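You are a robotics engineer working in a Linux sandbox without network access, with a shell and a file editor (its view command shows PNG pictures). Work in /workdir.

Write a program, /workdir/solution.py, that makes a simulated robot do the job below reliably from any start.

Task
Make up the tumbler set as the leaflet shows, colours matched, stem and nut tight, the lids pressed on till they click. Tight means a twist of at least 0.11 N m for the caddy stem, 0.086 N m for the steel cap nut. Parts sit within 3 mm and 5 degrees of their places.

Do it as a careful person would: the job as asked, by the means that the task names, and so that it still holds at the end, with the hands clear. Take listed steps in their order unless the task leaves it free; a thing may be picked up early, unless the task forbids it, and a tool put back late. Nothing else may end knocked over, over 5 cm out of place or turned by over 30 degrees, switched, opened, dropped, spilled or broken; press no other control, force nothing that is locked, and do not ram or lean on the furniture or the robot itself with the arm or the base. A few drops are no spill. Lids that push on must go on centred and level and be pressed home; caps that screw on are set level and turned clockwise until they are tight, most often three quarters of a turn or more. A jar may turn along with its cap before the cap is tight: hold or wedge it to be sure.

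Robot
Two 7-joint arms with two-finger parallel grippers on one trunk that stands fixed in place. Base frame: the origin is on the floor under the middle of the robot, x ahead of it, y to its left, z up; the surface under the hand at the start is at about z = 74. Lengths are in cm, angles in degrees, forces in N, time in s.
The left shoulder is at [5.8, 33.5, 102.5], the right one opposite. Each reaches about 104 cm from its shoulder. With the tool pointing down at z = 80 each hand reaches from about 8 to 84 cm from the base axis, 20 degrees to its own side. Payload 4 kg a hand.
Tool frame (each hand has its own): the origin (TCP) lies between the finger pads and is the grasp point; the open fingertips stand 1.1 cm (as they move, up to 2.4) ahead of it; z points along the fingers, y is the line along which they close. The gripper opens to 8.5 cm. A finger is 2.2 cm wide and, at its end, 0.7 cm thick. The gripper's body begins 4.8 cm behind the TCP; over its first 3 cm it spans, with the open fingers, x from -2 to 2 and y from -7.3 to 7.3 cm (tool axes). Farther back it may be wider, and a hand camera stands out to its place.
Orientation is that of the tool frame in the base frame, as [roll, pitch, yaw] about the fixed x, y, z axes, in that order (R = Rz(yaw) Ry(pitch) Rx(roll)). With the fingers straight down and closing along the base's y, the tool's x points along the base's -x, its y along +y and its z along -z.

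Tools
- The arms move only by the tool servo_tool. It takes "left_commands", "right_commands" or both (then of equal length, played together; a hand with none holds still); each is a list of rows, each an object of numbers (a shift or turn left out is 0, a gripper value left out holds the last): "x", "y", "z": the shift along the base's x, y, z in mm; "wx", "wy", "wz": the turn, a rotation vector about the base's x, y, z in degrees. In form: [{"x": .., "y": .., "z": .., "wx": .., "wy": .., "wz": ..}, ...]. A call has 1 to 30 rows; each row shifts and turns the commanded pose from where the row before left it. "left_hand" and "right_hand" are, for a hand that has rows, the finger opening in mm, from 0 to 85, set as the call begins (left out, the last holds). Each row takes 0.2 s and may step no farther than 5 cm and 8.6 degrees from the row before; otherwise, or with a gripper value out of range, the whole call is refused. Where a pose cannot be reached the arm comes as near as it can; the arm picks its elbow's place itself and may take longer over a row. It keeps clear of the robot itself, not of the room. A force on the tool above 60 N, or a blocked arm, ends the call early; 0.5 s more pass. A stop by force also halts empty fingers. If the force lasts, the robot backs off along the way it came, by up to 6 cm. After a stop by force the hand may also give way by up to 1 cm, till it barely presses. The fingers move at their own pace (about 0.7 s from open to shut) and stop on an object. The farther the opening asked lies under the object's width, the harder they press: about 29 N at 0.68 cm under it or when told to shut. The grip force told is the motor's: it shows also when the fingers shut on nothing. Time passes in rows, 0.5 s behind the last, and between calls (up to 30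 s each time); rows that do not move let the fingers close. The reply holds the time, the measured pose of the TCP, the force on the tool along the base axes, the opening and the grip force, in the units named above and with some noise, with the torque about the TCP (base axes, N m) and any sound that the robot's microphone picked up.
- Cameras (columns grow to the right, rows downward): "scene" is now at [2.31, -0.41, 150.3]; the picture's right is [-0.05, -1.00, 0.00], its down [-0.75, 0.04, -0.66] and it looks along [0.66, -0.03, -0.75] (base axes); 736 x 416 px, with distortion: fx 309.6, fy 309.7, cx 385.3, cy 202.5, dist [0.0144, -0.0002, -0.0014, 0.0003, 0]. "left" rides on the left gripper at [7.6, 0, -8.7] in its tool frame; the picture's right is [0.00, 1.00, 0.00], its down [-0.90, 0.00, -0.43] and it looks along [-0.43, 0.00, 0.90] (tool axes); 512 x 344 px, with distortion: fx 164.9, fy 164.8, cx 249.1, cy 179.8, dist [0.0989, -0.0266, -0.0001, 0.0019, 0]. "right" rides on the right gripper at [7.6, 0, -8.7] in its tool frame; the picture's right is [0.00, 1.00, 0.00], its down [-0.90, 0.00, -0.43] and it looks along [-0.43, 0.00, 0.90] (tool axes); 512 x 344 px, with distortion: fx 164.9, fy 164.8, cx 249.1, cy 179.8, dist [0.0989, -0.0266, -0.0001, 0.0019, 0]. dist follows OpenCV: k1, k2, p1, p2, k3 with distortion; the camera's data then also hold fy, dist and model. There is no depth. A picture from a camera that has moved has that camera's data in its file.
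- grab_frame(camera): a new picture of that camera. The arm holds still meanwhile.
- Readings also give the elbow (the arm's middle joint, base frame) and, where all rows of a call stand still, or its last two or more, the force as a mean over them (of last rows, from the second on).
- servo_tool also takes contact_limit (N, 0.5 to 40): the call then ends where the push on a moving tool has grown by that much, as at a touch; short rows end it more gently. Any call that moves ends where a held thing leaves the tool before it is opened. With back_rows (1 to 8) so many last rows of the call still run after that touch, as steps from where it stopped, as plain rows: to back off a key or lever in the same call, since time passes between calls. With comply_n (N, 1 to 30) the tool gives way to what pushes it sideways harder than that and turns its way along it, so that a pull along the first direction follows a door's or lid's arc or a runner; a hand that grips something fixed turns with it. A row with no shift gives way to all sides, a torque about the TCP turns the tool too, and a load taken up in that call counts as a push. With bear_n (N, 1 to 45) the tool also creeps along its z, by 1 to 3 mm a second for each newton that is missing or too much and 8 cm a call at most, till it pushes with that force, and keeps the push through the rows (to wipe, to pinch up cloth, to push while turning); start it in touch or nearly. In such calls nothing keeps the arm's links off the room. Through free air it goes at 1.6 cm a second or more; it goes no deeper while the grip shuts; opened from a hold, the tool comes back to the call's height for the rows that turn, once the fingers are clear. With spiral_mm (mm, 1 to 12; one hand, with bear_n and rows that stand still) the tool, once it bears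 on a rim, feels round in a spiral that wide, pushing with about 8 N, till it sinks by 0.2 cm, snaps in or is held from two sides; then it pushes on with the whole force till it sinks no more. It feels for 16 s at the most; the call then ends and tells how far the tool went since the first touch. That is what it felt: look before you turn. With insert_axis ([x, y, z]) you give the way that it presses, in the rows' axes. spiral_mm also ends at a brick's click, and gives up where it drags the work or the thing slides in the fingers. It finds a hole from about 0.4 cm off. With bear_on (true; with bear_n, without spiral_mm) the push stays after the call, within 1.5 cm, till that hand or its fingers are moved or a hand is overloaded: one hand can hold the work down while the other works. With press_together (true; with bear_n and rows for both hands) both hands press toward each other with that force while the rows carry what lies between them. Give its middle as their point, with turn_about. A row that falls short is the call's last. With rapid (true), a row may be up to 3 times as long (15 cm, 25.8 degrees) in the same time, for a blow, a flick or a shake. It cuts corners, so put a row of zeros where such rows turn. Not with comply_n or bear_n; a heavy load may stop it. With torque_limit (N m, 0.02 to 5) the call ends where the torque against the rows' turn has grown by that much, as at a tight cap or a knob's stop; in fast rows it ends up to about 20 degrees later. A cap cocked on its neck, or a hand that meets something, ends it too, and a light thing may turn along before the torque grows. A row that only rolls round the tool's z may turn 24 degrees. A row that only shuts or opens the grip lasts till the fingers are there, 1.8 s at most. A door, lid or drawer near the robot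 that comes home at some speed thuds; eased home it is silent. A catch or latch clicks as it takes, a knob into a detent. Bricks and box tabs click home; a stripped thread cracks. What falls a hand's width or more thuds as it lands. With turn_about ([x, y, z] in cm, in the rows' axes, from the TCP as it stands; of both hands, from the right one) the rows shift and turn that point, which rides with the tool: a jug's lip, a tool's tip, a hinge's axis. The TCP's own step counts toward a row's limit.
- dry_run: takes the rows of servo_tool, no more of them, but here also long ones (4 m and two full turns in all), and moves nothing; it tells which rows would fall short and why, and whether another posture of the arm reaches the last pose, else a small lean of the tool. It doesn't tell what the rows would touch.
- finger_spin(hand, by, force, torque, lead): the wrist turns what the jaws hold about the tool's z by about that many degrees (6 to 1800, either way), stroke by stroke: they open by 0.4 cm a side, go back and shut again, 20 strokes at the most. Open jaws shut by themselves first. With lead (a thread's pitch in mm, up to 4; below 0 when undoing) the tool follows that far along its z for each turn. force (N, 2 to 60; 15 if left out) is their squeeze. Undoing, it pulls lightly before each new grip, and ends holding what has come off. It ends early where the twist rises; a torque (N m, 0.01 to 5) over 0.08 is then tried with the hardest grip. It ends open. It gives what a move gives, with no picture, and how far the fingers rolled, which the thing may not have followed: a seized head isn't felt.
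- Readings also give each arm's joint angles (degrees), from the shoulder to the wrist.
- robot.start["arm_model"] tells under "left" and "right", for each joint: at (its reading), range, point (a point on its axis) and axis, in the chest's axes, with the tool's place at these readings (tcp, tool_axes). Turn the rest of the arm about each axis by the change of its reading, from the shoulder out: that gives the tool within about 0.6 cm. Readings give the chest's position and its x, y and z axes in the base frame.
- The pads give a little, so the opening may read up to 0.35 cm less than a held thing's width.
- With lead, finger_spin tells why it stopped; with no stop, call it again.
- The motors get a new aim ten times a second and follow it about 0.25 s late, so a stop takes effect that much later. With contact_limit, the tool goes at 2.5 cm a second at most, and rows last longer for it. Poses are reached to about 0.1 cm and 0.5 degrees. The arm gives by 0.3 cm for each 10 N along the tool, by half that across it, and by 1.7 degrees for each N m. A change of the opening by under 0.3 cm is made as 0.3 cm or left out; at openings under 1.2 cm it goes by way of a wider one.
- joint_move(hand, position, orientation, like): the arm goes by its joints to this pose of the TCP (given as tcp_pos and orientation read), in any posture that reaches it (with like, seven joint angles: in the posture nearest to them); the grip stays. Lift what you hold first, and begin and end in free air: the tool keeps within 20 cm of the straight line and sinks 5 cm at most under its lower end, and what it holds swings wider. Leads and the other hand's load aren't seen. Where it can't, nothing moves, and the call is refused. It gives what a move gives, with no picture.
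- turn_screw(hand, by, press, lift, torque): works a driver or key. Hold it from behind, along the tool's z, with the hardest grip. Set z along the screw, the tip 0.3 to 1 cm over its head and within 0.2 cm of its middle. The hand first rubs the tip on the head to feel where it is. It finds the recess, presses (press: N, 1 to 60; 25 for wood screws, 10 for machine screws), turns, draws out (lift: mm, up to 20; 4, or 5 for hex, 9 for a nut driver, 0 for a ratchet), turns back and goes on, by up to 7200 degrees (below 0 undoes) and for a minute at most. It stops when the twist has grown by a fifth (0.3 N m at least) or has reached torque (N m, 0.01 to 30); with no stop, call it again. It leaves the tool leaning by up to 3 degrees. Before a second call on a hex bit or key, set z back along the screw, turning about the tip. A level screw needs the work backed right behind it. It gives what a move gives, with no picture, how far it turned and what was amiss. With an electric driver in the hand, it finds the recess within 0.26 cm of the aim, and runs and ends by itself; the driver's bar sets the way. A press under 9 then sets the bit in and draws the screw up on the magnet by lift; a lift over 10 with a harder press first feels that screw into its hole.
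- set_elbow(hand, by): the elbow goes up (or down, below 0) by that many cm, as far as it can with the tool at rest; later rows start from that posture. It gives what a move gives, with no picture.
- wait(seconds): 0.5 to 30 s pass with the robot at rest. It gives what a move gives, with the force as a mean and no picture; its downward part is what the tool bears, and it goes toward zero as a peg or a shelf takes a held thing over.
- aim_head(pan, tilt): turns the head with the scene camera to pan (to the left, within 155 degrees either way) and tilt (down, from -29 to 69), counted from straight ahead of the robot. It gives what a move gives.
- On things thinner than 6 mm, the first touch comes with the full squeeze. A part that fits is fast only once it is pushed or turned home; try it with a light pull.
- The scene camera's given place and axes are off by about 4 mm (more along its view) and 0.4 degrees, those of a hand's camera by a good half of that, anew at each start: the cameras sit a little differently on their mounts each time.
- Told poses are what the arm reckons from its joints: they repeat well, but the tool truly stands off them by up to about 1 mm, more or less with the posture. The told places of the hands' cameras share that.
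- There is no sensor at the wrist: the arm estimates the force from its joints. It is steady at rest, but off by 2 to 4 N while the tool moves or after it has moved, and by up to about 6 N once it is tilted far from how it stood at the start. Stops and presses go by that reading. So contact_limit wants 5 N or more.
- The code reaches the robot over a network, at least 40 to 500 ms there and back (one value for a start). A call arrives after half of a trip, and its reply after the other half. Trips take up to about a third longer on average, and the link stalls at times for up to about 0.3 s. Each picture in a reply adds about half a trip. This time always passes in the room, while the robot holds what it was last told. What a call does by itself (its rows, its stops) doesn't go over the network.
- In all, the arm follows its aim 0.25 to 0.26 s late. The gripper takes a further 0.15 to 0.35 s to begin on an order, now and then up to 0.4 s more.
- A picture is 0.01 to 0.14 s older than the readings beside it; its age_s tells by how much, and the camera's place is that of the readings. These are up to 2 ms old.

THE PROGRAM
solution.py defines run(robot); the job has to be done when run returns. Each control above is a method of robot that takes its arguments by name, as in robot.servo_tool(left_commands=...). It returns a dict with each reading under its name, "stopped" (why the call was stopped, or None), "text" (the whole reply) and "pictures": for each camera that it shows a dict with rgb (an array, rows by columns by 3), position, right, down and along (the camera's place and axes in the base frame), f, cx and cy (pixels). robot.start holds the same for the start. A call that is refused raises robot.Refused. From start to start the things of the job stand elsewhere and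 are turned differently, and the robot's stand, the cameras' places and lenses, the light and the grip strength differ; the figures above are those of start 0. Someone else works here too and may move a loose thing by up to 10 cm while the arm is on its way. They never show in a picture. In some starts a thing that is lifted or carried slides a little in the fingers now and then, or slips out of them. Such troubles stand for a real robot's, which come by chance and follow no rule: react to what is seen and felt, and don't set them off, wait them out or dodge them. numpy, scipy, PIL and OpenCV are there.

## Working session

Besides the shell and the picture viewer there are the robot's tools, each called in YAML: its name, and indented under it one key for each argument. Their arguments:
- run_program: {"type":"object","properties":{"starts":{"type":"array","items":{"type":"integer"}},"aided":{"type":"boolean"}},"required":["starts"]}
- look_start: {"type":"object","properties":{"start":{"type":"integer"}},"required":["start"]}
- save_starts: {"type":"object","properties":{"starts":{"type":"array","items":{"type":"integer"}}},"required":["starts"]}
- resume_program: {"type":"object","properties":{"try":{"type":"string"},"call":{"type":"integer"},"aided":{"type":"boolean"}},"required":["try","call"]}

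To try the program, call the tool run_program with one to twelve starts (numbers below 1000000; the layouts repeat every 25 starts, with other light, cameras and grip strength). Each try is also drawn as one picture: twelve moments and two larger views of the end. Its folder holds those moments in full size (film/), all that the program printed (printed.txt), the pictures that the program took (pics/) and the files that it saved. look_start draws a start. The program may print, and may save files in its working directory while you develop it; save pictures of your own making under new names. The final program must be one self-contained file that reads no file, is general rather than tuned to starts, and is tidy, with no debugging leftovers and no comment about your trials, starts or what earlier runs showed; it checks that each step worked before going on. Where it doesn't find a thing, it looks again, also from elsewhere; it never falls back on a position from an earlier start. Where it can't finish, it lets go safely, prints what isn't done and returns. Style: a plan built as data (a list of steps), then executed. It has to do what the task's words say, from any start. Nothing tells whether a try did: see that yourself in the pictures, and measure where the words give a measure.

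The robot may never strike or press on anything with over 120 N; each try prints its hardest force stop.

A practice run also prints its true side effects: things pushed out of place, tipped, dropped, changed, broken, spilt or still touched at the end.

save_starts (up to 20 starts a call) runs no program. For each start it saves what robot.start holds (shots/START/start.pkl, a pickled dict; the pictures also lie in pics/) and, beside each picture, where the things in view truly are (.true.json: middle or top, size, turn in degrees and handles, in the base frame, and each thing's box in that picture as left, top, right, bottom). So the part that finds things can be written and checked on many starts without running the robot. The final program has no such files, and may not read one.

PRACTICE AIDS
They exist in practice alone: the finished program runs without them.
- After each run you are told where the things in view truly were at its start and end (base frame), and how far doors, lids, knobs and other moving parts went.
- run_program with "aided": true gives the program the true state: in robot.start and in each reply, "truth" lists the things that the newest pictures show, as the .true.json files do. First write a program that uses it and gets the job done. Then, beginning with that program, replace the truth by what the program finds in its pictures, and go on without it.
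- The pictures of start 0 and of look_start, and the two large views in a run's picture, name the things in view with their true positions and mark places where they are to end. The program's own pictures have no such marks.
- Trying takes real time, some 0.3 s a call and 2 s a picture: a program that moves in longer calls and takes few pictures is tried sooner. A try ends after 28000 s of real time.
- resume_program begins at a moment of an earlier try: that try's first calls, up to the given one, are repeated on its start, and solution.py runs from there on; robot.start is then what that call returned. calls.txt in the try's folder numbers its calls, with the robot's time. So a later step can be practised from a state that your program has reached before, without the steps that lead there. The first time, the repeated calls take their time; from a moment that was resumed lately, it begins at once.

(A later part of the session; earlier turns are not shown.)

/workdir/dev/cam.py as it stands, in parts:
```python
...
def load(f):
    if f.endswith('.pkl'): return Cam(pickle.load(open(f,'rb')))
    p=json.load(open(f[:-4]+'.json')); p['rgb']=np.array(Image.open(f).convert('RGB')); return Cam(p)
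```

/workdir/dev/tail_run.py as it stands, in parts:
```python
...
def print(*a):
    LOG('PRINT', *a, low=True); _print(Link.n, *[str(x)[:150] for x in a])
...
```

View /workdir/runs/069_start95/film.png

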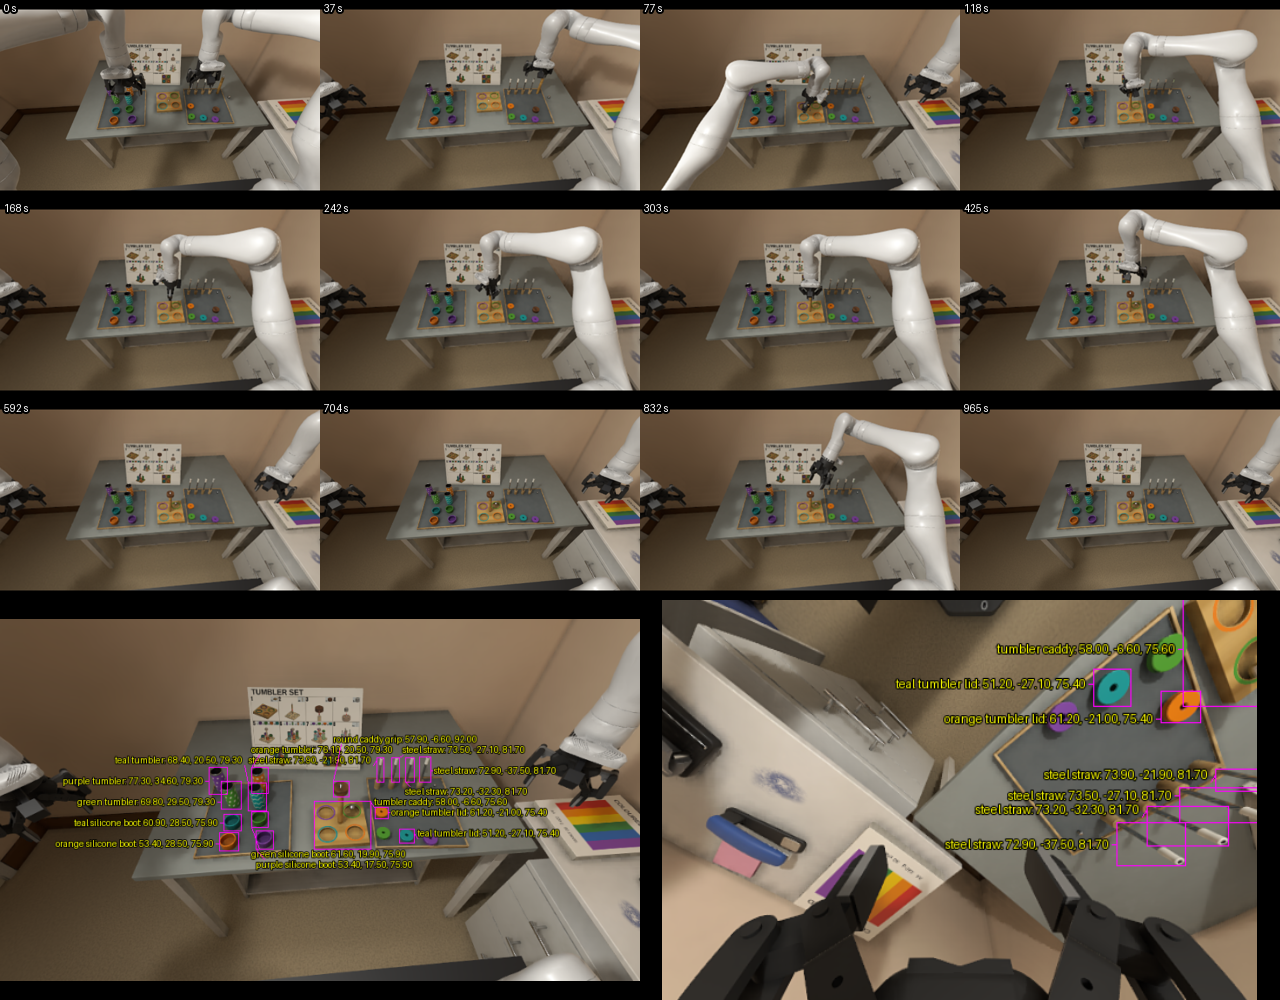

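```bash
cd /workdir; sed -n 1,118p src/30_arm.py; python - <<'E'
import json,glob,os
fs=sorted([f for f in glob.glob('/workdir/runs/069_start95/pics/*.json') if 'true' not in f], key=lambda f:int(os.path.basename(f).split('_')[0]))
for f in fs[-75:]:
    p=json.load(open(f)); print(os.path.basename(f)[:-5],[round(x) for x in p['position']],[round(x,1) for x in p['along']],end=' | ')
E
echo; tail -75 runs/069_start95/calls.txt | tr '\n' ';'
```

```text
# ----------------------------------------------------------------------------------------------
# The arms
# ----------------------------------------------------------------------------------------------

UPPER_ARM, FOREARM, WRIST_TO_TCP = 42.08, 31.43, 31.0
LONGEST_REACH = 72.6
LEAST_WRIST_BEND, WIDEST_WRIST_BEND, WIDEST_WRIST_TWIST = 18.0, 110.0, 125.0
USUAL_SWIVEL = 45.0
OPEN = 8.5


def lean_of(hold):
    """How far the hand leans from the axis of a part that has this pose in the tool frame."""
    return math.degrees(math.atan2(-hold.axis[0], -hold.axis[2]))


@dataclass
class Stance:
    """A tool pose: the camera lies toward `azimuth`, the hand leans that way by `lean`, and sideways by `bank`."""
    pos: np.ndarray
    azimuth: float
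    lean: float
    bank: float = 0.0

    @classmethod
    def of(cls, pose):
        jaws, rise = pose.rot[:, 1], pose.rot[2]
        return cls(pose.pos, *np.degrees(np.arctan2([jaws[0], -rise[0], -jaws[2]], [-jaws[1], -rise[2], flat(jaws)])))

    @classmethod
    def aimed(cls, point, ahead, azimuth, lean):
        """The stance that has a point on its axis, so far ahead of the TCP."""
        return cls(point - ahead * cls(point, azimuth, lean).pose.axis, azimuth, lean)

    @classmethod
    def holding(cls, hold, pose, azimuth):
        """The stance that puts a held part's foot on a pose, with its axis as nearly so as level jaws can."""
        stance = cls(pose.pos, azimuth, wrap(lean_of(hold) + pose.tilt_toward(azimuth)))
        return stance.shifted(-stance.pose.rot @ hold.pos)

    @property
    def pose(self):
        angles = np.radians([self.azimuth, self.lean, self.bank])
        (cos_a, cos_l, cos_b), (sin_a, sin_l, sin_b) = np.cos(angles), np.sin(angles)
        out, side = np.array([cos_a, sin_a, 0.0]), np.array([sin_a, -cos_a, 0.0])
        up, jaws = UP * cos_b + side * sin_b, side * cos_b - UP * sin_b
        return Pose(self.pos, np.array([out * cos_l - up * sin_l, jaws, -out * sin_l - up * cos_l]).T)

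    @property
    def values(self):
        return np.r_[self.pos, self.azimuth, self.lean, self.bank]

    def apart(self, other):
        """How unlike another stance it is, as a length."""
        change = self.values - other.values
        return np.linalg.norm(np.r_[change[:3], wrap(change[3:])] * STANCE_METRIC)

    def shifted(self, by):
        return replace(self, pos=self.pos + by)

    def raised(self, by):
        """Moved upward, square to the line on which the jaws close."""
        azimuth, bank = math.radians(self.azimuth), math.radians(self.bank)
        aside = np.array([math.sin(azimuth), -math.cos(azimuth), 0])
        return self.shifted(by * (UP * math.cos(bank) + aside * math.sin(bank)))

    def line_to(self, other, stride):
        """Stances along the straight way to another, no more than `stride` and 8 degrees apart."""
        start, change = self.values, other.values - self.values
        count = math.ceil(max(np.linalg.norm(change[:3]) / stride, np.linalg.norm(change[3:]) / min(8, 4 * stride), 1))
        return [Stance(row[:3], *row[3:]) for row in np.linspace(start, start + change, count + 1)[1:]]


class Chain:
    """The kinematics of one arm."""

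    def __init__(self, start, side):
        model, chest = start["arm_model"][side], np.array(start["chest position"], float)
        self.rest, self.limits = np.array(model["at"], float), np.array(model["range"], float)
        self.points, self.axes = np.array(model["point"]) + chest, unit(np.array(model["axis"], float))
        self.tool = Pose(np.array(model["tcp"]) + chest, np.array(model["tool_axes"], float).T)
        self.shoulder = self.points[1]
        self.outward = 1.0 if side == "left" else -1.0

    def forward(self, joints):
        """The tool's pose and the elbow's place at these joint angles, and how the tool moves with each joint."""
        link, points, axes = Pose(np.zeros(3)), [], []
        for point, axis, rot in zip(self.points, self.axes, turn(self.axes * (joints - self.rest)[:, None])):
            points.append(link.place(point))
            axes.append(link.rot @ axis)
            link = link @ Pose(point - rot @ point, rot)
        tool = link @ self.tool
        return tool, points[3], np.vstack([np.cross(axes, tool.pos - np.array(points)).T / 100, np.transpose(axes)])

    def follow(self, joints, stances):
        """How many of the stances the arm gets through before a joint nears its end or the elbow strays."""
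        lowest, highest = np.minimum(self.limits[:, 0] + 4, joints), np.maximum(self.limits[:, 1] - 4, joints)
        if joints[5] > 0:
            lowest[5] = min(joints[5], LEAST_WRIST_BEND - 6)
        for count, stance in enumerate(stances):
            goal = stance.pose
            for _ in range(5):
                tool, elbow, rates = self.forward(joints)
                miss = np.r_[(goal.pos - tool.pos) / 100, Rotation.from_matrix(goal.rot @ tool.rot.T).as_rotvec()]
                change = np.degrees(rates.T @ np.linalg.solve(rates @ rates.T + 1e-6 * np.eye(6), miss))
                joints = joints + change * min(1.0, 8 / max(abs(change).max(), 1e-9))
                if abs(change).max() < 2:
                    break
            strayed = count > 8 and np.linalg.norm(elbow - self.posture(goal)[0]) > 14
            if strayed or abs(change).max() > 4 or np.any(joints < lowest - 0.5) or np.any(joints > highest + 0.5):
                return count
        return len(stances)

    def posture(self, pose):
        """Where the elbow and the wrist are at a tool pose, with the elbow swung outward as usual."""
        wrist = pose.pos - WRIST_TO_TCP * pose.axis
157_right [51, -5, 101] [0.4, -0.1, -0.9] | 164_right [61, 0, 99] [-0.1, -0.4, -0.9] | 167_right [65, -9, 99] [-0.4, 0.2, -0.9] | 169_right [55, -14, 99] [0.2, 0.4, -0.9] | 177_right [51, -5, 101] [0.4, -0.1, -0.9] | 185_right [61, 0, 99] [-0.2, -0.4, -0.9] | 188_right [65, -9, 99] [-0.4, 0.2, -0.9] | 190_right [58, -14, 99] [0.0, 0.4, -0.9] | 192_right [56, -14, 99] [0.1, 0.4, -0.9] | 200_right [51, -5, 100] [0.4, -0.1, -0.9] | 208_right [52, -2, 99] [0.3, -0.3, -0.9] | 210_right [54, 0, 99] [0.2, -0.4, -0.9] | 212_right [56, 1, 99] [0.1, -0.4, -0.9] | 214_right [58, 1, 99] [0.0, -0.4, -0.9] | 217_right [60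, 1, 99] [-0.1, -0.4, -0.9] | 219_right [62, 0, 99] [-0.2, -0.4, -0.9] | 221_right [63, -1, 99] [-0.3, -0.3, -0.9] | 223_right [65, -3, 99] [-0.4, -0.2, -0.9] | 229_right [51, -7, 101] [0.4, 0.0, -0.9] | 236_right [51, -4, 99] [0.4, -0.2, -0.9] | 238_right [52, -2, 99] [0.3, -0.3, -0.9] | 248_right [50, -36, 90] [0.4, -0.1, -0.9] | 253_right [50, -36, 86] [0.4, -0.1, -0.9] | 258_right [51, -7, 107] [0.4, -0.0, -0.9] | 266_right [50, -7, 105] [0.4, -0.0, -0.9] | 271_right [67, -43, 90] [0.1, -0.4, -0.9] | 289_right [76, -50, 86] [-0.4, -0.0, -0.9] | 297_right [46, -14, 103] [0.7, 0.4, -0.6] | 300_right [58, 1, 108] [0.0, -0.4, -0.9] | 304_right [65, -19, 103] [-0.4, 0.7, -0.6] | 310_right [54, -6, 107] [0.6, -0.2, -0.8] | 313_right [62, -17, 85] [0.8, -0.2, -0.6] | 316_right [76, -18, 97] [-0.0, -0.2, -1.0] | 322_right [75, -20, 93] [0.1, -0.0, -1.0] | 330_left [41, 13, 85] [0.8, -0.2, -0.6] | 334_left [62, 2, 88] [-0.5, 0.5, -0.8] | 337_left [61, 22, 85] [-0.4, -0.7, -0.6] | 342_right [44, -17, 90] [0.7, 0.4, -0.6] | 346_right [59, -6, 97] [-0.0, -0.2, -1.0] | 350_right [63, -22, 85] [-0.2, 0.8, -0.6] | 357_right [48, -19, 90] [0.7, 0.4, -0.6] | 360_right [63, -8, 97] [0.0, -0.2, -1.0] | 364_right [63, -25, 85] [-0.0, 0.8, -0.6] | 371_right [50, -24, 85] [0.7, 0.4, -0.6] | 374_right [64, -9, 90] [-0.1, -0.4, -0.9] | 378_right [66, -30, 85] [-0.2, 0.8, -0.6] | 385_left [54, 22, 107] [0.6, 0.2, -0.8] | 389_right [49, -20, 90] [0.7, 0.4, -0.6] | 392_right [65, -8, 92] [-0.0, -0.2, -1.0] | 398_right [64, -26, 85] [0.0, 0.8, -0.6] | 403_right [54, -30, 107] [0.6, -0.2, -0.8] | 406_right [46, -25, 85] [0.7, 0.4, -0.6] | 410_right [63, -11, 90] [-0.2, -0.4, -0.9] | 415_right [63, -32, 85] [-0.2, 0.8, -0.6] | 420_right [61, -21, 85] [0.8, -0.2, -0.6] | 423_right [75, -22, 97] [-0.0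, -0.2, -1.0] | 427_right [77, -26, 97] [-0.2, 0.1, -1.0] | 432_scene [2, -1, 150] [0.7, -0.1, -0.7] | 435_right [63, -1, 90] [0.4, -0.2, -0.9] | 438_right [69, -1, 92] [0.0, -0.2, -1.0] | 441_right [69, -16, 88] [0.0, 0.7, -0.8] | 446_right [51, -21, 95] [0.7, 0.4, -0.6] | 450_right [69, -3, 90] [0.0, -0.4, -0.9] | 454_right [69, -22, 88] [0.0, 0.7, -0.8] | 461_right [46, -14, 103] [0.7, 0.4, -0.6] | 464_right [58, 1, 108] [0.0, -0.4, -0.9] | 469_right [65, -19, 103] [-0.4, 0.7, -0.6] | 476_right [61, -10, 111] [-0.1, 0.6, -0.8] | 480_right [46, -14, 103] [0.7, 0.4, -0.6] | 483_right [58, 1, 108] [-0.0, -0.4, -0.9] | 487_right [65, -19, 103] [-0.4, 0.7, -0.6] | 494_right [61, -10, 111] [0.0, 0.5, -0.9] | 503_right [46, -14, 103] [0.7, 0.4, -0.6] | 506_right [58, 1, 108] [0.0, -0.4, -0.9] | 510_right [65, -19, 103] [-0.4, 0.7, -0.6] | 
406 761.1 s servo_tool;407 762.4 s servo_tool;408 770.0 s servo_tool;409 772.8 s servo_tool;410 774.4 s set_elbow;411 775.7 s servo_tool;412 775.8 s grab_frame;413 780.0 s servo_tool;414 781.4 s servo_tool;415 781.5 s grab_frame;416 786.8 s servo_tool;417 788.4 s set_elbow;418 789.7 s servo_tool;419 789.8 s grab_frame;420 793.4 s servo_tool;421 798.1 s servo_tool;422 800.5 s set_elbow;423 802.0 s servo_tool;424 803.9 s set_elbow;425 805.3 s servo_tool;426 805.3 s grab_frame;427 810.9 s servo_tool;428 812.6 s set_elbow;429 814.0 s servo_tool;430 814.0 s grab_frame;431 818.4 s servo_tool;432 819.7 s servo_tool;433 819.8 s grab_frame;434 825.1 s servo_tool;435 826.8 s set_elbow;436 828.1 s servo_tool;437 828.2 s grab_frame;438 831.6 s servo_tool;439 836.2 s servo_tool;440 838.8 s set_elbow;441 839.8 s servo_tool;442 841.1 s servo_tool;443 841.2 s grab_frame;444 842.7 s servo_tool;445 844.7 s servo_tool;446 846.0 s servo_tool;447 847.2 s servo_tool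;448 848.5 s servo_tool;449 854.4 s servo_tool;450 855.7 s servo_tool;451 857.5 s servo_tool;452 857.5 s grab_frame;453 861.8 s servo_tool;454 863.2 s servo_tool;455 863.2 s grab_frame;456 868.6 s servo_tool;457 870.2 s set_elbow;458 871.6 s servo_tool;459 871.6 s grab_frame;460 874.8 s servo_tool;461 880.3 s servo_tool;462 881.9 s set_elbow;463 882.9 s servo_tool;464 886.4 s servo_tool;465 889.4 s set_elbow;466 891.2 s servo_tool;467 896.0 s set_elbow;468 898.1 s servo_tool;469 910.7 s joint_move;470 914.2 s servo_tool;471 917.5 s set_elbow;472 919.4 s servo_tool;473 924.0 s set_elbow;474 926.1 s servo_tool;475 938.6 s joint_move;476 942.1 s servo_tool;477 945.4 s set_elbow;478 947.4 s servo_tool;479 952.0 s set_elbow;480 964.9 s joint_move;
```

```bash
cd /workdir; python dev/pm.py 069_start95 271 289 297 300 304 310 461 464 469 476 494 432; grep -n "def take\b" -A75 src/60_job.py; grep -n "def fetch" -A40 src/60_job.py
```

```text
649:    def take(self, part, goal, rise, shifted):
650-        """Pick a part up, if possible so that it can go straight to the goal.
651-
652-        If it is hemmed in, come down a little beside it, so that the jaws draw it clear; or drag it out; or make room.
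653-        """
654-        pose, choice = part.pose, self.choose_grasp(part, part.pose, goal, rise)
655-        for aside in (0, 0.4, -0.4) if part.studied and 60 < pose.tilt < 120 else (0,):
656-            part.pose = pose.shifted(aside * unit(np.cross(UP, pose.axis)))
657-            choice, part.pose = choice or self.choose_detour(part), pose
658-        if choice:
659-            self.pick(part, *choice)
660-        elif not (part.shape.slender and 60 < pose.tilt < 120 and self.drag_out(part) or self.make_room(part, shifted)):
661-            part.lose()
662-            raise Trouble(f"neither hand can take the {part.name}")
663-
664-    def can_deliver(self, arm, goal, rise):
665-        """Whether a hand holds its part in a way that is fit for putting it in, and can get to the goal with it."""
666-        return (FITTINGS[arm.load.kind].serves(arm.hold)
667-                and self.way(arm, [stance for _, stance in self.leavings(arm, arm.load, arm.hold, goal, rise)], rise))
668-
669-    def fetch(self, part, goal, rise):
670-        """Get a part into a hand that can take it to the goal and return that arm; None if it turns out to be there."""
671-        shifted = []
672-        for _ in range(20):
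673-            arm = next((arm for arm in self.arms if arm.load), None)
674-            if arm and arm.load is not part:
675-                shifted.append(arm.load)
676-                self.put_down(arm, lambda pose: part.pose is None or flat(pose.pos - part.middle) > ELBOW_ROOM)
677-            elif arm and self.can_deliver(arm, goal, rise):
678-                return arm
679-            elif arm:
680-                self.put_down(arm, lambda pose: self.choose_grasp(part, pose, goal, rise))
681-            elif part.pose is None:
682-                self.find(part, goal)
683-                if part.pose is None:
684-                    raise Trouble(f"the {part.name} is not to be found")
685-            elif self.bench.lost():
686-                other = self.bench.lost()[0]
687-                self.find(other)
688-                other.last_seen = None
689-            elif np.linalg.norm(part.pose.pos - goal - UP * FITTINGS[part.kind].proud) < 0.4 and part.pose.tilt < 4:
690-                return None
691-            else:
692-                self.take(part, goal, rise, shifted)
693-        raise Trouble(f"the {part.name} does not get into a hand")
694-
695-    def measure_load(self, arm, view, spread=(0.1, 0.03, 0.1, 0.3, 1.0), slid=False):
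696-        """Measure how the held part sits between the pads: along them, across them, in height and in tilt.
697-
698-        If it may have `slid`, it is also looked for farther from where it sat; but not a straw, which is seen too much
699-        along its length for that.
700-        """
701-        part, tool = arm.load, view.hand[0]
702-        freedom, others = between_pads(part, tool, spread), self.bench.things(part, self.bench.caddy)
703-        fit = measure([view], part, part.pose, freedom, others)
704-        LOG("load", part.name, round(fit.support, 2), fit.points, (fit.pose.pos - part.pose.pos) @ freedom.axes, round(fit.pose.tilt, 2), low=np.linalg.norm(fit.pose.pos - part.pose.pos) > 0.25 or not fit.good)
705-        if slid and part.kind != "straw":
706-            slides = grid(steps(0.9, 0.15), [0], np.arange(-1.5, 0.7, 0.15), [0], steps(16, 1), [0])
707-            start = best_match([view], part, part.pose, slides, freedom, others)[0]
708-            far = measure([view], part, start, replace(freedom, spread=(0.3, 0.03, 0.3, 0.3, 3, 0.001)), others)
709-            LOG("  far", round(far.support, 2), far.points, (far.pose.pos - part.pose.pos) @ freedom.axes, round(far.pose.tilt, 2), low=far.support > fit.support + 0.15)
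710-            fit = far if far.support > max(fit.support + 0.2, 0.55) and far.points >= 50 else fit
711-        if fit.good:
712-            part.pose, arm.hold = fit.pose, tool.inverse() @ fit.pose
713-        return fit
714-
715-    def let_go(self, arm, foot, width=None):
716-        """Open the jaws and leave the part standing on a place; without one, it has to be found again."""
717-        part, arm.load = arm.load, None
718-        part.lose()
719-        if foot is not None:
720-            part.pose = Pose(foot)
721-        arm.jaws(width or opening(part))
722-
723-    def put_down(self, arm, suits=lambda pose: True):
724-        """Set the held part down on a free spot, if possible upright and in a pose that suits."""
669:    def fetch(self, part, goal, rise):
670-        """Get a part into a hand that can take it to the goal and return that arm; None if it turns out to be there."""
671-        shifted = []
672-        for _ in range(20):
673-            arm = next((arm for arm in self.arms if arm.load), None)
674-            if arm and arm.load is not part:
675-                shifted.append(arm.load)
676-                self.put_down(arm, lambda pose: part.pose is None or flat(pose.pos - part.middle) > ELBOW_ROOM)
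677-            elif arm and self.can_deliver(arm, goal, rise):
678-                return arm
679-            elif arm:
680-                self.put_down(arm, lambda pose: self.choose_grasp(part, pose, goal, rise))
681-            elif part.pose is None:
682-                self.find(part, goal)
683-                if part.pose is None:
684-                    raise Trouble(f"the {part.name} is not to be found")
685-            elif self.bench.lost():
686-                other = self.bench.lost()[0]
687-                self.find(other)
688-                other.last_seen = None
689-            elif np.linalg.norm(part.pose.pos - goal - UP * FITTINGS[part.kind].proud) < 0.4 and part.pose.tilt < 4:
690-                return None
691-            else:
692-                self.take(part, goal, rise, shifted)
693-        raise Trouble(f"the {part.name} does not get into a hand")
694-
695-    def measure_load(self, arm, view, spread=(0.1, 0.03, 0.1, 0.3, 1.0), slid=False):
696-        """Measure how the held part sits between the pads: along them, across them, in height and in tilt.
697-
698-        If it may have `slid`, it is also looked for farther from where it sat; but not a straw, which is seen too much
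699-        along its length for that.
700-        """
701-        part, tool = arm.load, view.hand[0]
702-        freedom, others = between_pads(part, tool, spread), self.bench.things(part, self.bench.caddy)
703-        fit = measure([view], part, part.pose, freedom, others)
704-        LOG("load", part.name, round(fit.support, 2), fit.points, (fit.pose.pos - part.pose.pos) @ freedom.axes, round(fit.pose.tilt, 2), low=np.linalg.norm(fit.pose.pos - part.pose.pos) > 0.25 or not fit.good)
705-        if slid and part.kind != "straw":
706-            slides = grid(steps(0.9, 0.15), [0], np.arange(-1.5, 0.7, 0.15), [0], steps(16, 1), [0])
707-            start = best_match([view], part, part.pose, slides, freedom, others)[0]
708-            far = measure([view], part, start, replace(freedom, spread=(0.3, 0.03, 0.3, 0.3, 3, 0.001)), others)
709-            LOG("  far", round(far.support, 2), far.points, (far.pose.pos - part.pose.pos) @ freedom.axes, round(far.pose.tilt, 2), low=far.support > fit.support + 0.15)
```

View /tmp/m.png

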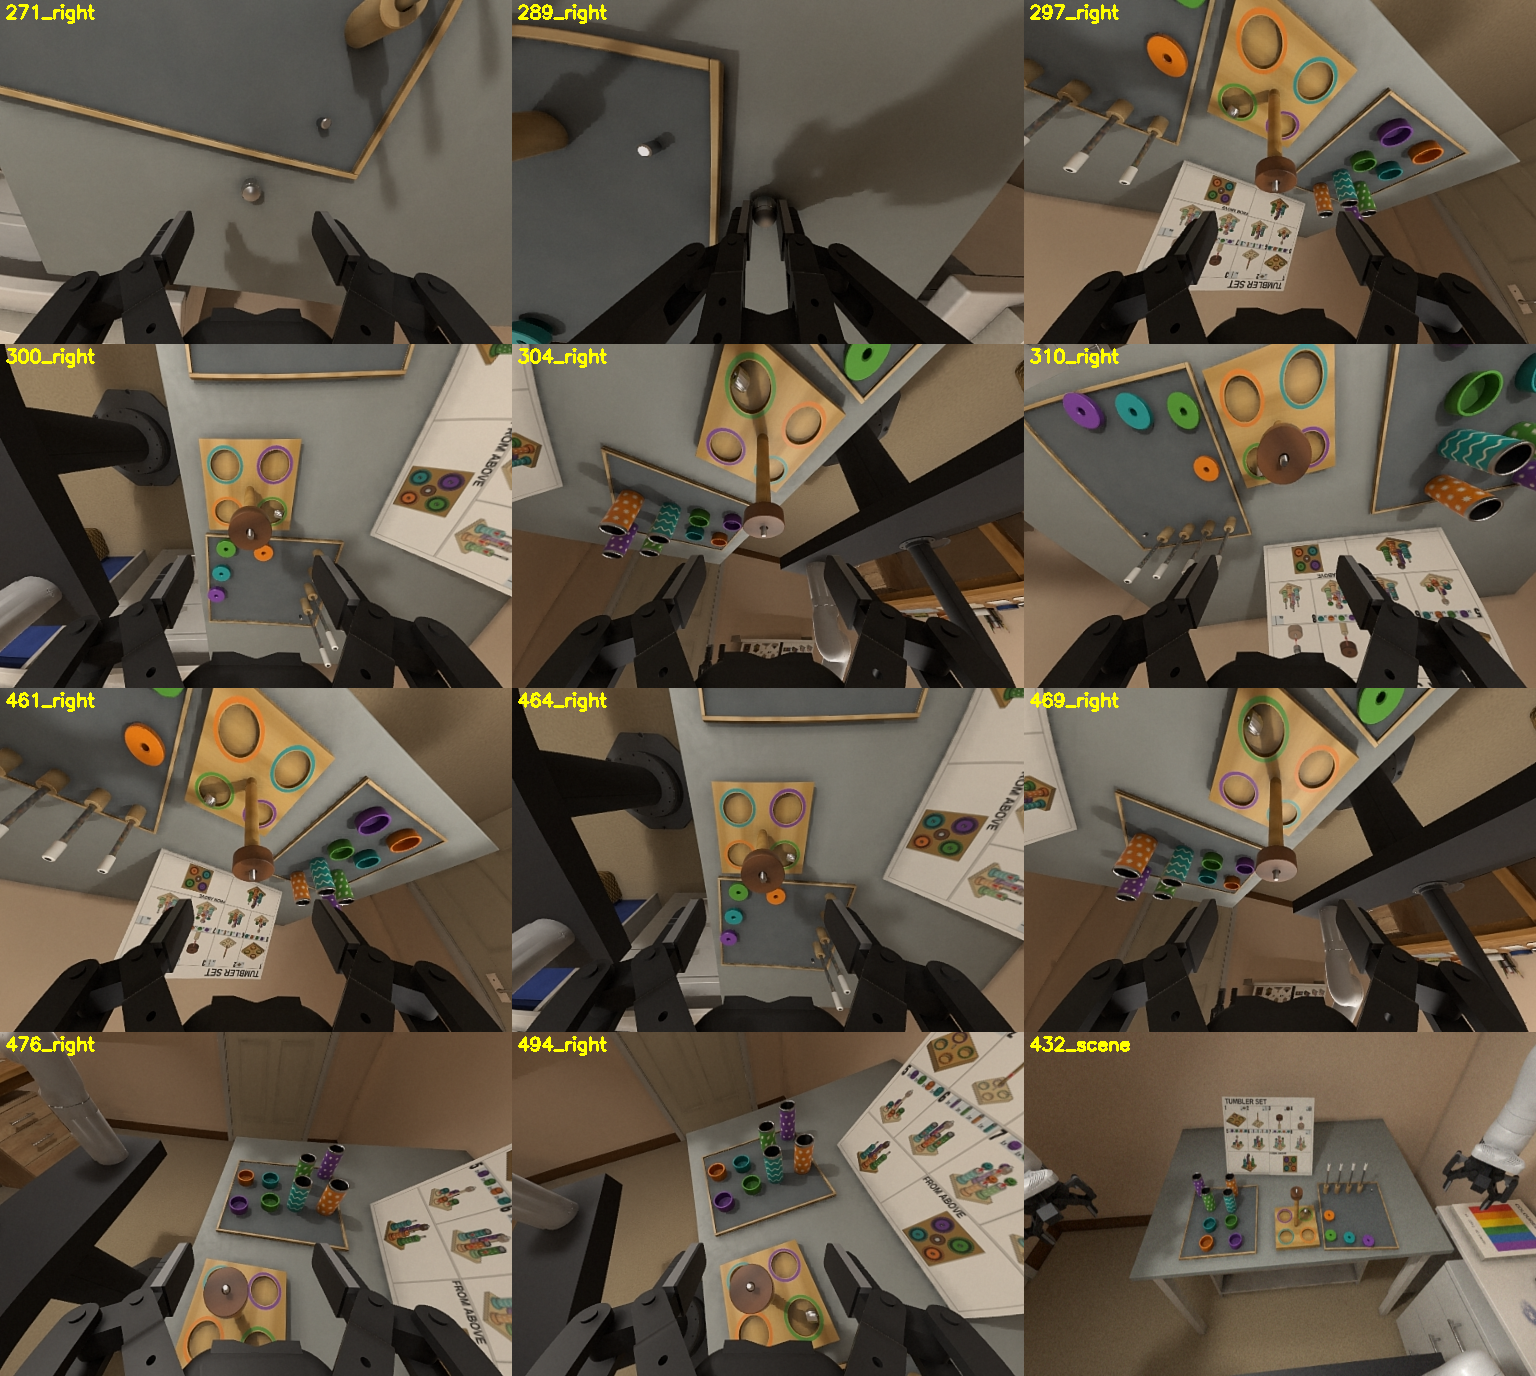

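```bash
cd /workdir; sed -n 62,160p src/50_bench.py; sed -n 528,625p src/20_vision.py; sed -n 30,80p src/40_room.py; python - <<'E'
import cv2,numpy as np
t=[]
for n,(x,y) in [(297,(210,102)),(300,(277,168)),(304,(230,38)),(494,(298,283)),(310,(228,125))]:
    im=cv2.imread(f'/workdir/runs/069_start95/pics/{n}_right.png'); im=cv2.copyMakeBorder(im,40,40,40,40,0)
    t.append(cv2.resize(im[y+5:y+75,x+5:x+75],(300,300),interpolation=cv2.INTER_CUBIC))
cv2.imwrite('/tmp/z.png',np.hstack(t))
E
```

```text
            if sum(score > 0.55 for score in scores) >= 2:
                stands = [(straw, holder) for straw, holder in product(straws, holders)
                          if holder.pose and flat(straw.pose.pos - holder.pose.pos) < 1 and straw.pose.tilt < 15]
                for holder, place in zip(holders, places):
                    holder.pose = Pose(place)
                for straw, holder in stands:
                    straw.pose = holder.pose

    def search(self, view):
        """Look anywhere in a view for the coloured parts that have not been seen yet."""
        unseen = [part for part in self.parts if part.pose is None and part.last_seen is None and part.colour in TINTS]
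        spot_all(view, unseen, list(self.trays.values()), self.things())

    def glinting(self, view):
        """The pose in which the nut seems to stand, or None."""
        pose, score = spot(view, self.part("nut"), list(self.trays.values()), self.things())
        return pose if score > 0.8 else None

    def patches(self, view, part):
        """The places that have much of the part's colour to spare, those near where it was last seen first."""
        places = grid(*WORK_AREA, [TRAY_RIM])
        chart = from_above(view, colour_chart(view, part, self.coloured()), TRAY_RIM + 0.5)
        amount = cv2.GaussianBlur(chart, (0, 0), 1.0 + part.shape.radius).ravel()
        amount *= (places[:, 0] < LEAFLET_FRONT) & (abs(places[:, 1] - self.caddy.pose.pos[1]) < TABLE_HALF - 5)
        if part.last_seen is not None:
            amount *= 1 - flat(places - part.last_seen) / 80
        while amount.max() > 0.25:
            place = places[amount.argmax()]
            amount[flat(places - place) < 3 + part.shape.height / 2] = 0
            yield place

    def likely_places(self, view, part):
        """Where a lost part may be, to judge by a view.

        Steel shows badly, so it is also sought under the place where it was last seen; the nut may only glint. The stem
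        does not show on the caddy.
        """
        places = list(islice(self.patches(view, part), 2))
        if part.colour == "steel" and part.last_seen is not None:
            places.insert(0 if part.kind == "straw" else 1, np.r_[part.last_seen[:2], TRAY_RIM])
        if part.kind == "nut" and (pose := self.glinting(view)):
            places.insert(1, np.r_[pose.pos[:2], TRAY_RIM])
        return places + [self.caddy.pose.pos] * (part.kind == "stem")

    def nut_places(self, near):
        """Where the nut may rest near a place: on the table or a flat part, or high up on the grip or its thread."""
        if near[2] > CADDY_TOP + 5:
            places = grid(steps(2.1, 0.15), steps(2.1, 0.15), [0]) + near
            places[flat(places - near) < 1.1] = near + UP * FITTINGS["nut"].proud
            return places
        places = grid(steps(3.6, 0.15), steps(3.6, 0.15), [0]) + near
        places[:, 2] = self.room().floor(places, 0.0)
        for other in self.loose():
            if other.kind in ("lid", "grip"):
                places[flat(places - other.middle) < other.shape.radius, 2] = other.middle[2] + other.shape.height / 2
        return places

    def measure_fallen(self, views, part, place, guess):
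        """The best fit of a part that lies in any way near a place."""
        room = self.room()
        if part.kind == "straw":
            return measure_straw(views, part, place, guess, room)
        if part.kind == "nut":
            return measure_nut(views, part, self.nut_places(place), room.things)
        poses = poses_by_colour(views, part, self.coloured(), place) + [guess]
        if part.kind == "stem" and flat(place - self.caddy.pose.pos) < CADDY_HALF:
            poses += poses_by_edges([view.without(self.caddy.bands[-1:]) for view in views], part, self.caddy.pose.pos)
        return at_rest(views, part, measure_anyhow(views, part, poses, room.things), room)

    def spot_near(self, view, part, within):
        """Where a standing part shows best near its place, how well, and the other things that count in the view."""
        others = [thing for thing in self.things(part) if flat(thing.pose.pos - part.pose.pos) > 1.0]
        return *spot(view, part, list(self.trays.values()), others, part.pose.pos, within), others

    def sighted(self, view, part, within=1.2, needed=0.55):
        """How well the outline of a standing part fits near its place, where it is then put; 0 if it does not show."""
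        pose, score, others = self.spot_near(view, part, within)
        if not score > needed:
            return 0.0
        fit = measure([view], part, pose, others=others, search=0.6)
        part.pose = fit.pose if fit.good else pose
        return max(fit.support, 0.01)

    def identify(self, view, part):
        """Which part stands in a part's place; it changes places with one of its colour that suits clearly better."""
        def merit(candidate):
            pose, score, others = self.spot_near(view, replace(candidate, pose=part.pose), 1.8)
            return score + measure([view], candidate, pose, others=others, search=0.6).support if pose else math.nan

        for other in self.parts:
            if (other.colour == part.colour in COLOURS and other is not part and other not in self.caddy.parts
                    and not other.studied and merit(other) > max(merit(part) + 0.25, 1.6)):
                LOG("swap", part.name, other.name, part.pose.pos, low=True)
                part.pose, other.pose = other.pose, part.pose
                part.last_seen, other.last_seen = other.last_seen, part.last_seen
                return other
        return part

    def note_moves(self, view, *but):
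        found.append(best_match(views, part, pose, slides, replace(STANDING, axes=pose.rot)))
    parts = [replace(part, pose=pose) for pose, _ in sorted(found, key=lambda entry: -entry[1])[:4]]
    return [pose for lying in parts for pose in (lying.pose, lying.flipped)]


def measure_near(views, part, pose, shift, swing, others):
    """The fit of a part's outline from a pose that may be off by about a shift and a swing, in any way."""
    random = np.random.default_rng(0)
    for scale in (0.5, 0.2):
        freedom = Freedom((shift, shift, shift, swing, swing, 0.001), pose.rot, UP * part.shape.height / 2)
        pose = best_match(views, part, pose, random.normal(size=(1500, 6)) * freedom.spread * scale, freedom, others)[0]
    return measure(views, part, pose, freedom, others)


def measure_anyhow(views, part, poses, others):
    """The best fit of a part's outline from any of some rough poses."""
    half, fits = part.shape.height / 2, []
    for pose in poses:
        if part.shape.slender:
            slides = grid(steps(0.3, 0.1), steps(0.3, 0.1), steps(half * flat(pose.axis), 0.2), [0], [0], [0])
            pose = best_match(views, part, pose, slides, replace(STANDING, axes=pose.rot), others)[0]
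        fits.append(measure_near(views, part, pose, 0.5, 25 / max(half, part.shape.radius), others))
        LOG("   any", fits[-1].pose.place(UP * half), fits[-1].pose.axis, round(fits[-1].support, 2), fits[-1].points)
    return max(fits, key=lambda fit: fit.points * (fit.support - 0.45))


def resting_fits(views, part, fit, room):
    """A free fit, marked down a little, and the fits of the ways in which the part may rest on the surfaces there."""
    pivot, azimuth, shape = UP * part.shape.height / 2, bearing_of(fit.pose.axis), part.shape
    middle, swings = fit.pose.place(pivot), range(0, 360, 180 if shape.slender else 30)
    place = np.r_[middle[:2], room.floor(middle[None], 0.0)]
    poses = [shape.resting(place, azimuth, tilt) for tilt in (0, 180)]
    poses += [shape.resting(place, azimuth + swing, shape.lying) for swing in swings]
    poses = [pose for pose in poses if abs(pose.place(pivot) - middle)[2] < 0.9]
    if shape.slender and 70 < fit.pose.tilt < 110:
        bridging = (room.bedded(shape, middle, azimuth + swing) for swing in swings)
        poses += [pose for pose in bridging if abs(pose.tilt - shape.lying) > 1]
    freedom = replace(LYING_FLAT, pivot=pivot)
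    resting = [measure(views, part, pose, freedom, room.things, 0.3) for pose in poses]
    return [replace(fit, support=fit.support - 0.08)] + resting


def at_rest(views, part, fit, room):
    """The fit of a part resting on the surfaces under it, or the free fit if that suits the views clearly better."""
    fits = resting_fits(views, part, fit, room)
    best = max(fits, key=lambda each: each.support * min(each.points / max(fit.points, 1) + 0.1, 1))
    return fit if best is fits[0] else best


def hole_shows(views, pose, shifts, others):
    """For each shift of a nut's pose, the evidence that its hole is there: a black spot in the middle of its foot."""
    points, evidence = pose.place(np.vstack([0 * UP, 0.62 * ring(8)])) + shifts[:, None], np.zeros(len(shifts))
    for view in views:
        squarely = unit(pose.pos - view.eye) @ pose.axis
        if squarely > 0.2:
            bright = view.read(view.hsv[..., 2], points)
            contrast = 1 - bright[:, 0] / np.maximum(np.sort(bright[:, 1:], axis=1)[:, 1], 0.02)
            evidence += view.shows(points[:, 0], others) * min(squarely, 0.6) * (np.clip(contrast, 0, 0.6) - 0.25)
    return evidence


def shines(views, middles, others):
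    """For each place of the nut's middle, the share of the views in which something shines white on it."""
    points = middles[:, None] + np.concatenate([0.68 * ring(8) - 0.4 * UP, 0.68 * ring(8), 0.38 * ring(8) + 0.6 * UP])
    return np.mean([view.read(view.highlights(), points).max(axis=1) * view.shows(middles + UP, others)
                    for view in views], axis=0)


def measure_nut(views, nut, places, others):
    """The best fit of the nut on any of the places, where it rests on its foot, its side or its dome.

    Its support counts the glint too, and is less in a pose that has proved wrong before.
    """
    def merit(fit):
        return fit.support * min(fit.points / 60, 1) + 0.6 * hole_shows(views, fit.pose, np.zeros((1, 3)), others)[0]

    rests = [(0, 0), (0, 180), *grid(range(0, 360, 20), [90]), *grid(range(0, 360, 45), [155])]
    pivot, rough, fits = UP * nut.shape.height / 2, [], []
    shine = shines(views, places + pivot, others)
    places = places[shine > shine.max() - 0.5]
    for azimuth, tilt in rests:
        pose = nut.shape.resting(places[0], azimuth, tilt)
        scores = 0.6 * hole_shows(views, pose, places - places[0], others)
        for view in views:
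            points, _, normals = view.edges(nut, pose, ())
            pixels = view.project(pose.place(points) + (places - places[0])[:, None])
            scores += view.edge_strength(pixels, normals).sum(axis=1) / max(len(points), 1) / len(views)
        rough.append((scores.max() + 0.1 * (tilt == 0), pose.shifted(places[scores.argmax()] - places[0])))
    for _, pose in sorted(rough, key=lambda entry: -entry[0])[:12]:
        rocking = Freedom((2, 2, 0.1, 8, 8, 0.001)) if pose.tilt > 120 else LYING_FLAT
        fit = measure(views, nut, pose, replace(rocking, pivot=pivot), others)
        doubts = sum(flat(wrong.pos - pose.pos) < 1 and angle_between(wrong.axis, pose.axis) < 25
                     for wrong in nut.misread)
        shine = shines(views, fit.pose.place([pivot]), others)[0]
        fits.append(replace(fit, support=fit.support + 0.3 * shine - 0.2 - 0.1 * doubts))
        LOG("   nut", fits[-1].pose.place(UP * 0.8), fits[-1].pose.axis, round(fits[-1].support, 2), fits[-1].points, round(merit(fits[-1]), 2))
    return max(fits, key=merit)

    def bedded(self, shape, middle, azimuth):
        """The pose in which a slender shape lies across the surfaces and rims at a place, toward an azimuth."""
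        half, way, slopes = shape.height / 2, turn(UP * azimuth)[:, 0], steps(0.3, 0.004)
        radii, along = np.array([(radius, z - half) for radius, *ends in shape.sections
                                 for z in np.linspace(*ends, 40)]).T
        places = middle + way * along[:, None]
        heights = self.floor(places, 0.0)
        for tray in self.trays:
            heights[abs(np.min(TRAY_HALF - abs(tray.local(places)[:, :2]), axis=1)) < 0.3] = TRAY_RIM
        rises = np.max(heights + radii - slopes[:, None] * along, axis=1)
        axis = unit(way + UP * slopes[rises.argmin()])
        return Pose(np.r_[middle[:2], rises.min()] - half * axis, frames_along(axis))

    def hand_gap(self, stance, width):
        """How far the hand is from the nearest thing (3 at most), and how high above the surface under it."""
        pose, boxes = stance.pose, hand_boxes(width)
        points = pose.local(self.points)
        points = points[np.all((points > boxes.min(axis=(0, 1)) - 3) & (points < boxes.max(axis=(0, 1)) + 3), axis=1)]
        outside = np.maximum(np.maximum(boxes[:, 0] - points[:, None], points[:, None] - boxes[:, 1]), 0)
        corners = pose.place(hand_corners(width))
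        return np.linalg.norm(outside, axis=2).min(initial=3.0), np.min(corners[:, 2] - self.floor(corners))

    def part_gap(self, part):
        """How far a part is from the nearest thing or surface."""
        points = part.pose.local(self.points)
        gaps = [np.hypot(np.maximum(flat(points) - radius, 0),
                         np.maximum(abs(points[:, 2] - (top + bottom) / 2) - (top - bottom) / 2, 0)).min()
                for radius, bottom, top in part.shape.sections]
        rims = np.concatenate(part.hulls(0))
        return min(*gaps, np.min(rims[:, 2] - self.floor(rims)))

    def admits(self, part, views):
        """Whether a part can be where it was measured: over the table, not sunk into it, and largely in view."""
        keel = np.array([part.pose.place(UP * z) - UP * radius * flat(part.pose.axis)
                         for radius, *ends in part.shape.sections for z in np.linspace(*ends, 8)])
        shown = np.concatenate([view.shows(part.skin(), self.things) for view in views])
        sunk = np.max(self.floor(keel, -0.6) - keel[:, 2])
        return TABLE_FRONT - 2 < part.middle[0] < LEAFLET_FRONT + 1 and sunk < 0.55 and shown.mean() > 0.35

    def bears(self, part, feet, axes):
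        """For each foot place and axis, whether a slender part would rest there: upright, or held up on both halves.

        What runs along the foot of the leaflet is its border.
        """
        along = np.linspace(0.2, part.shape.height - 0.2, 17)[:, None]
        stations = (feet[:, None] + axes[:, None] * along).reshape(-1, 3)
        free = (stations[:, 2] > self.floor(stations, -0.5) - 0.1) & (stations[:, 0] < LEAFLET_FRONT)
        nearest = KDTree(self.points).query(stations, distance_upper_bound=1.1)[0]
        held = ((stations[:, 2] < self.floor(stations) + 1.0) | (nearest < 1.1)).reshape(-1, 17)
        return (free.reshape(-1, 17).all(axis=1) & (stations[8::17, 0] < LEAFLET_FRONT - 2)
                & held[:, :9].any(axis=1) & (held[:, 8:].any(axis=1) | (axes[:, 2] > 0.98)))
```

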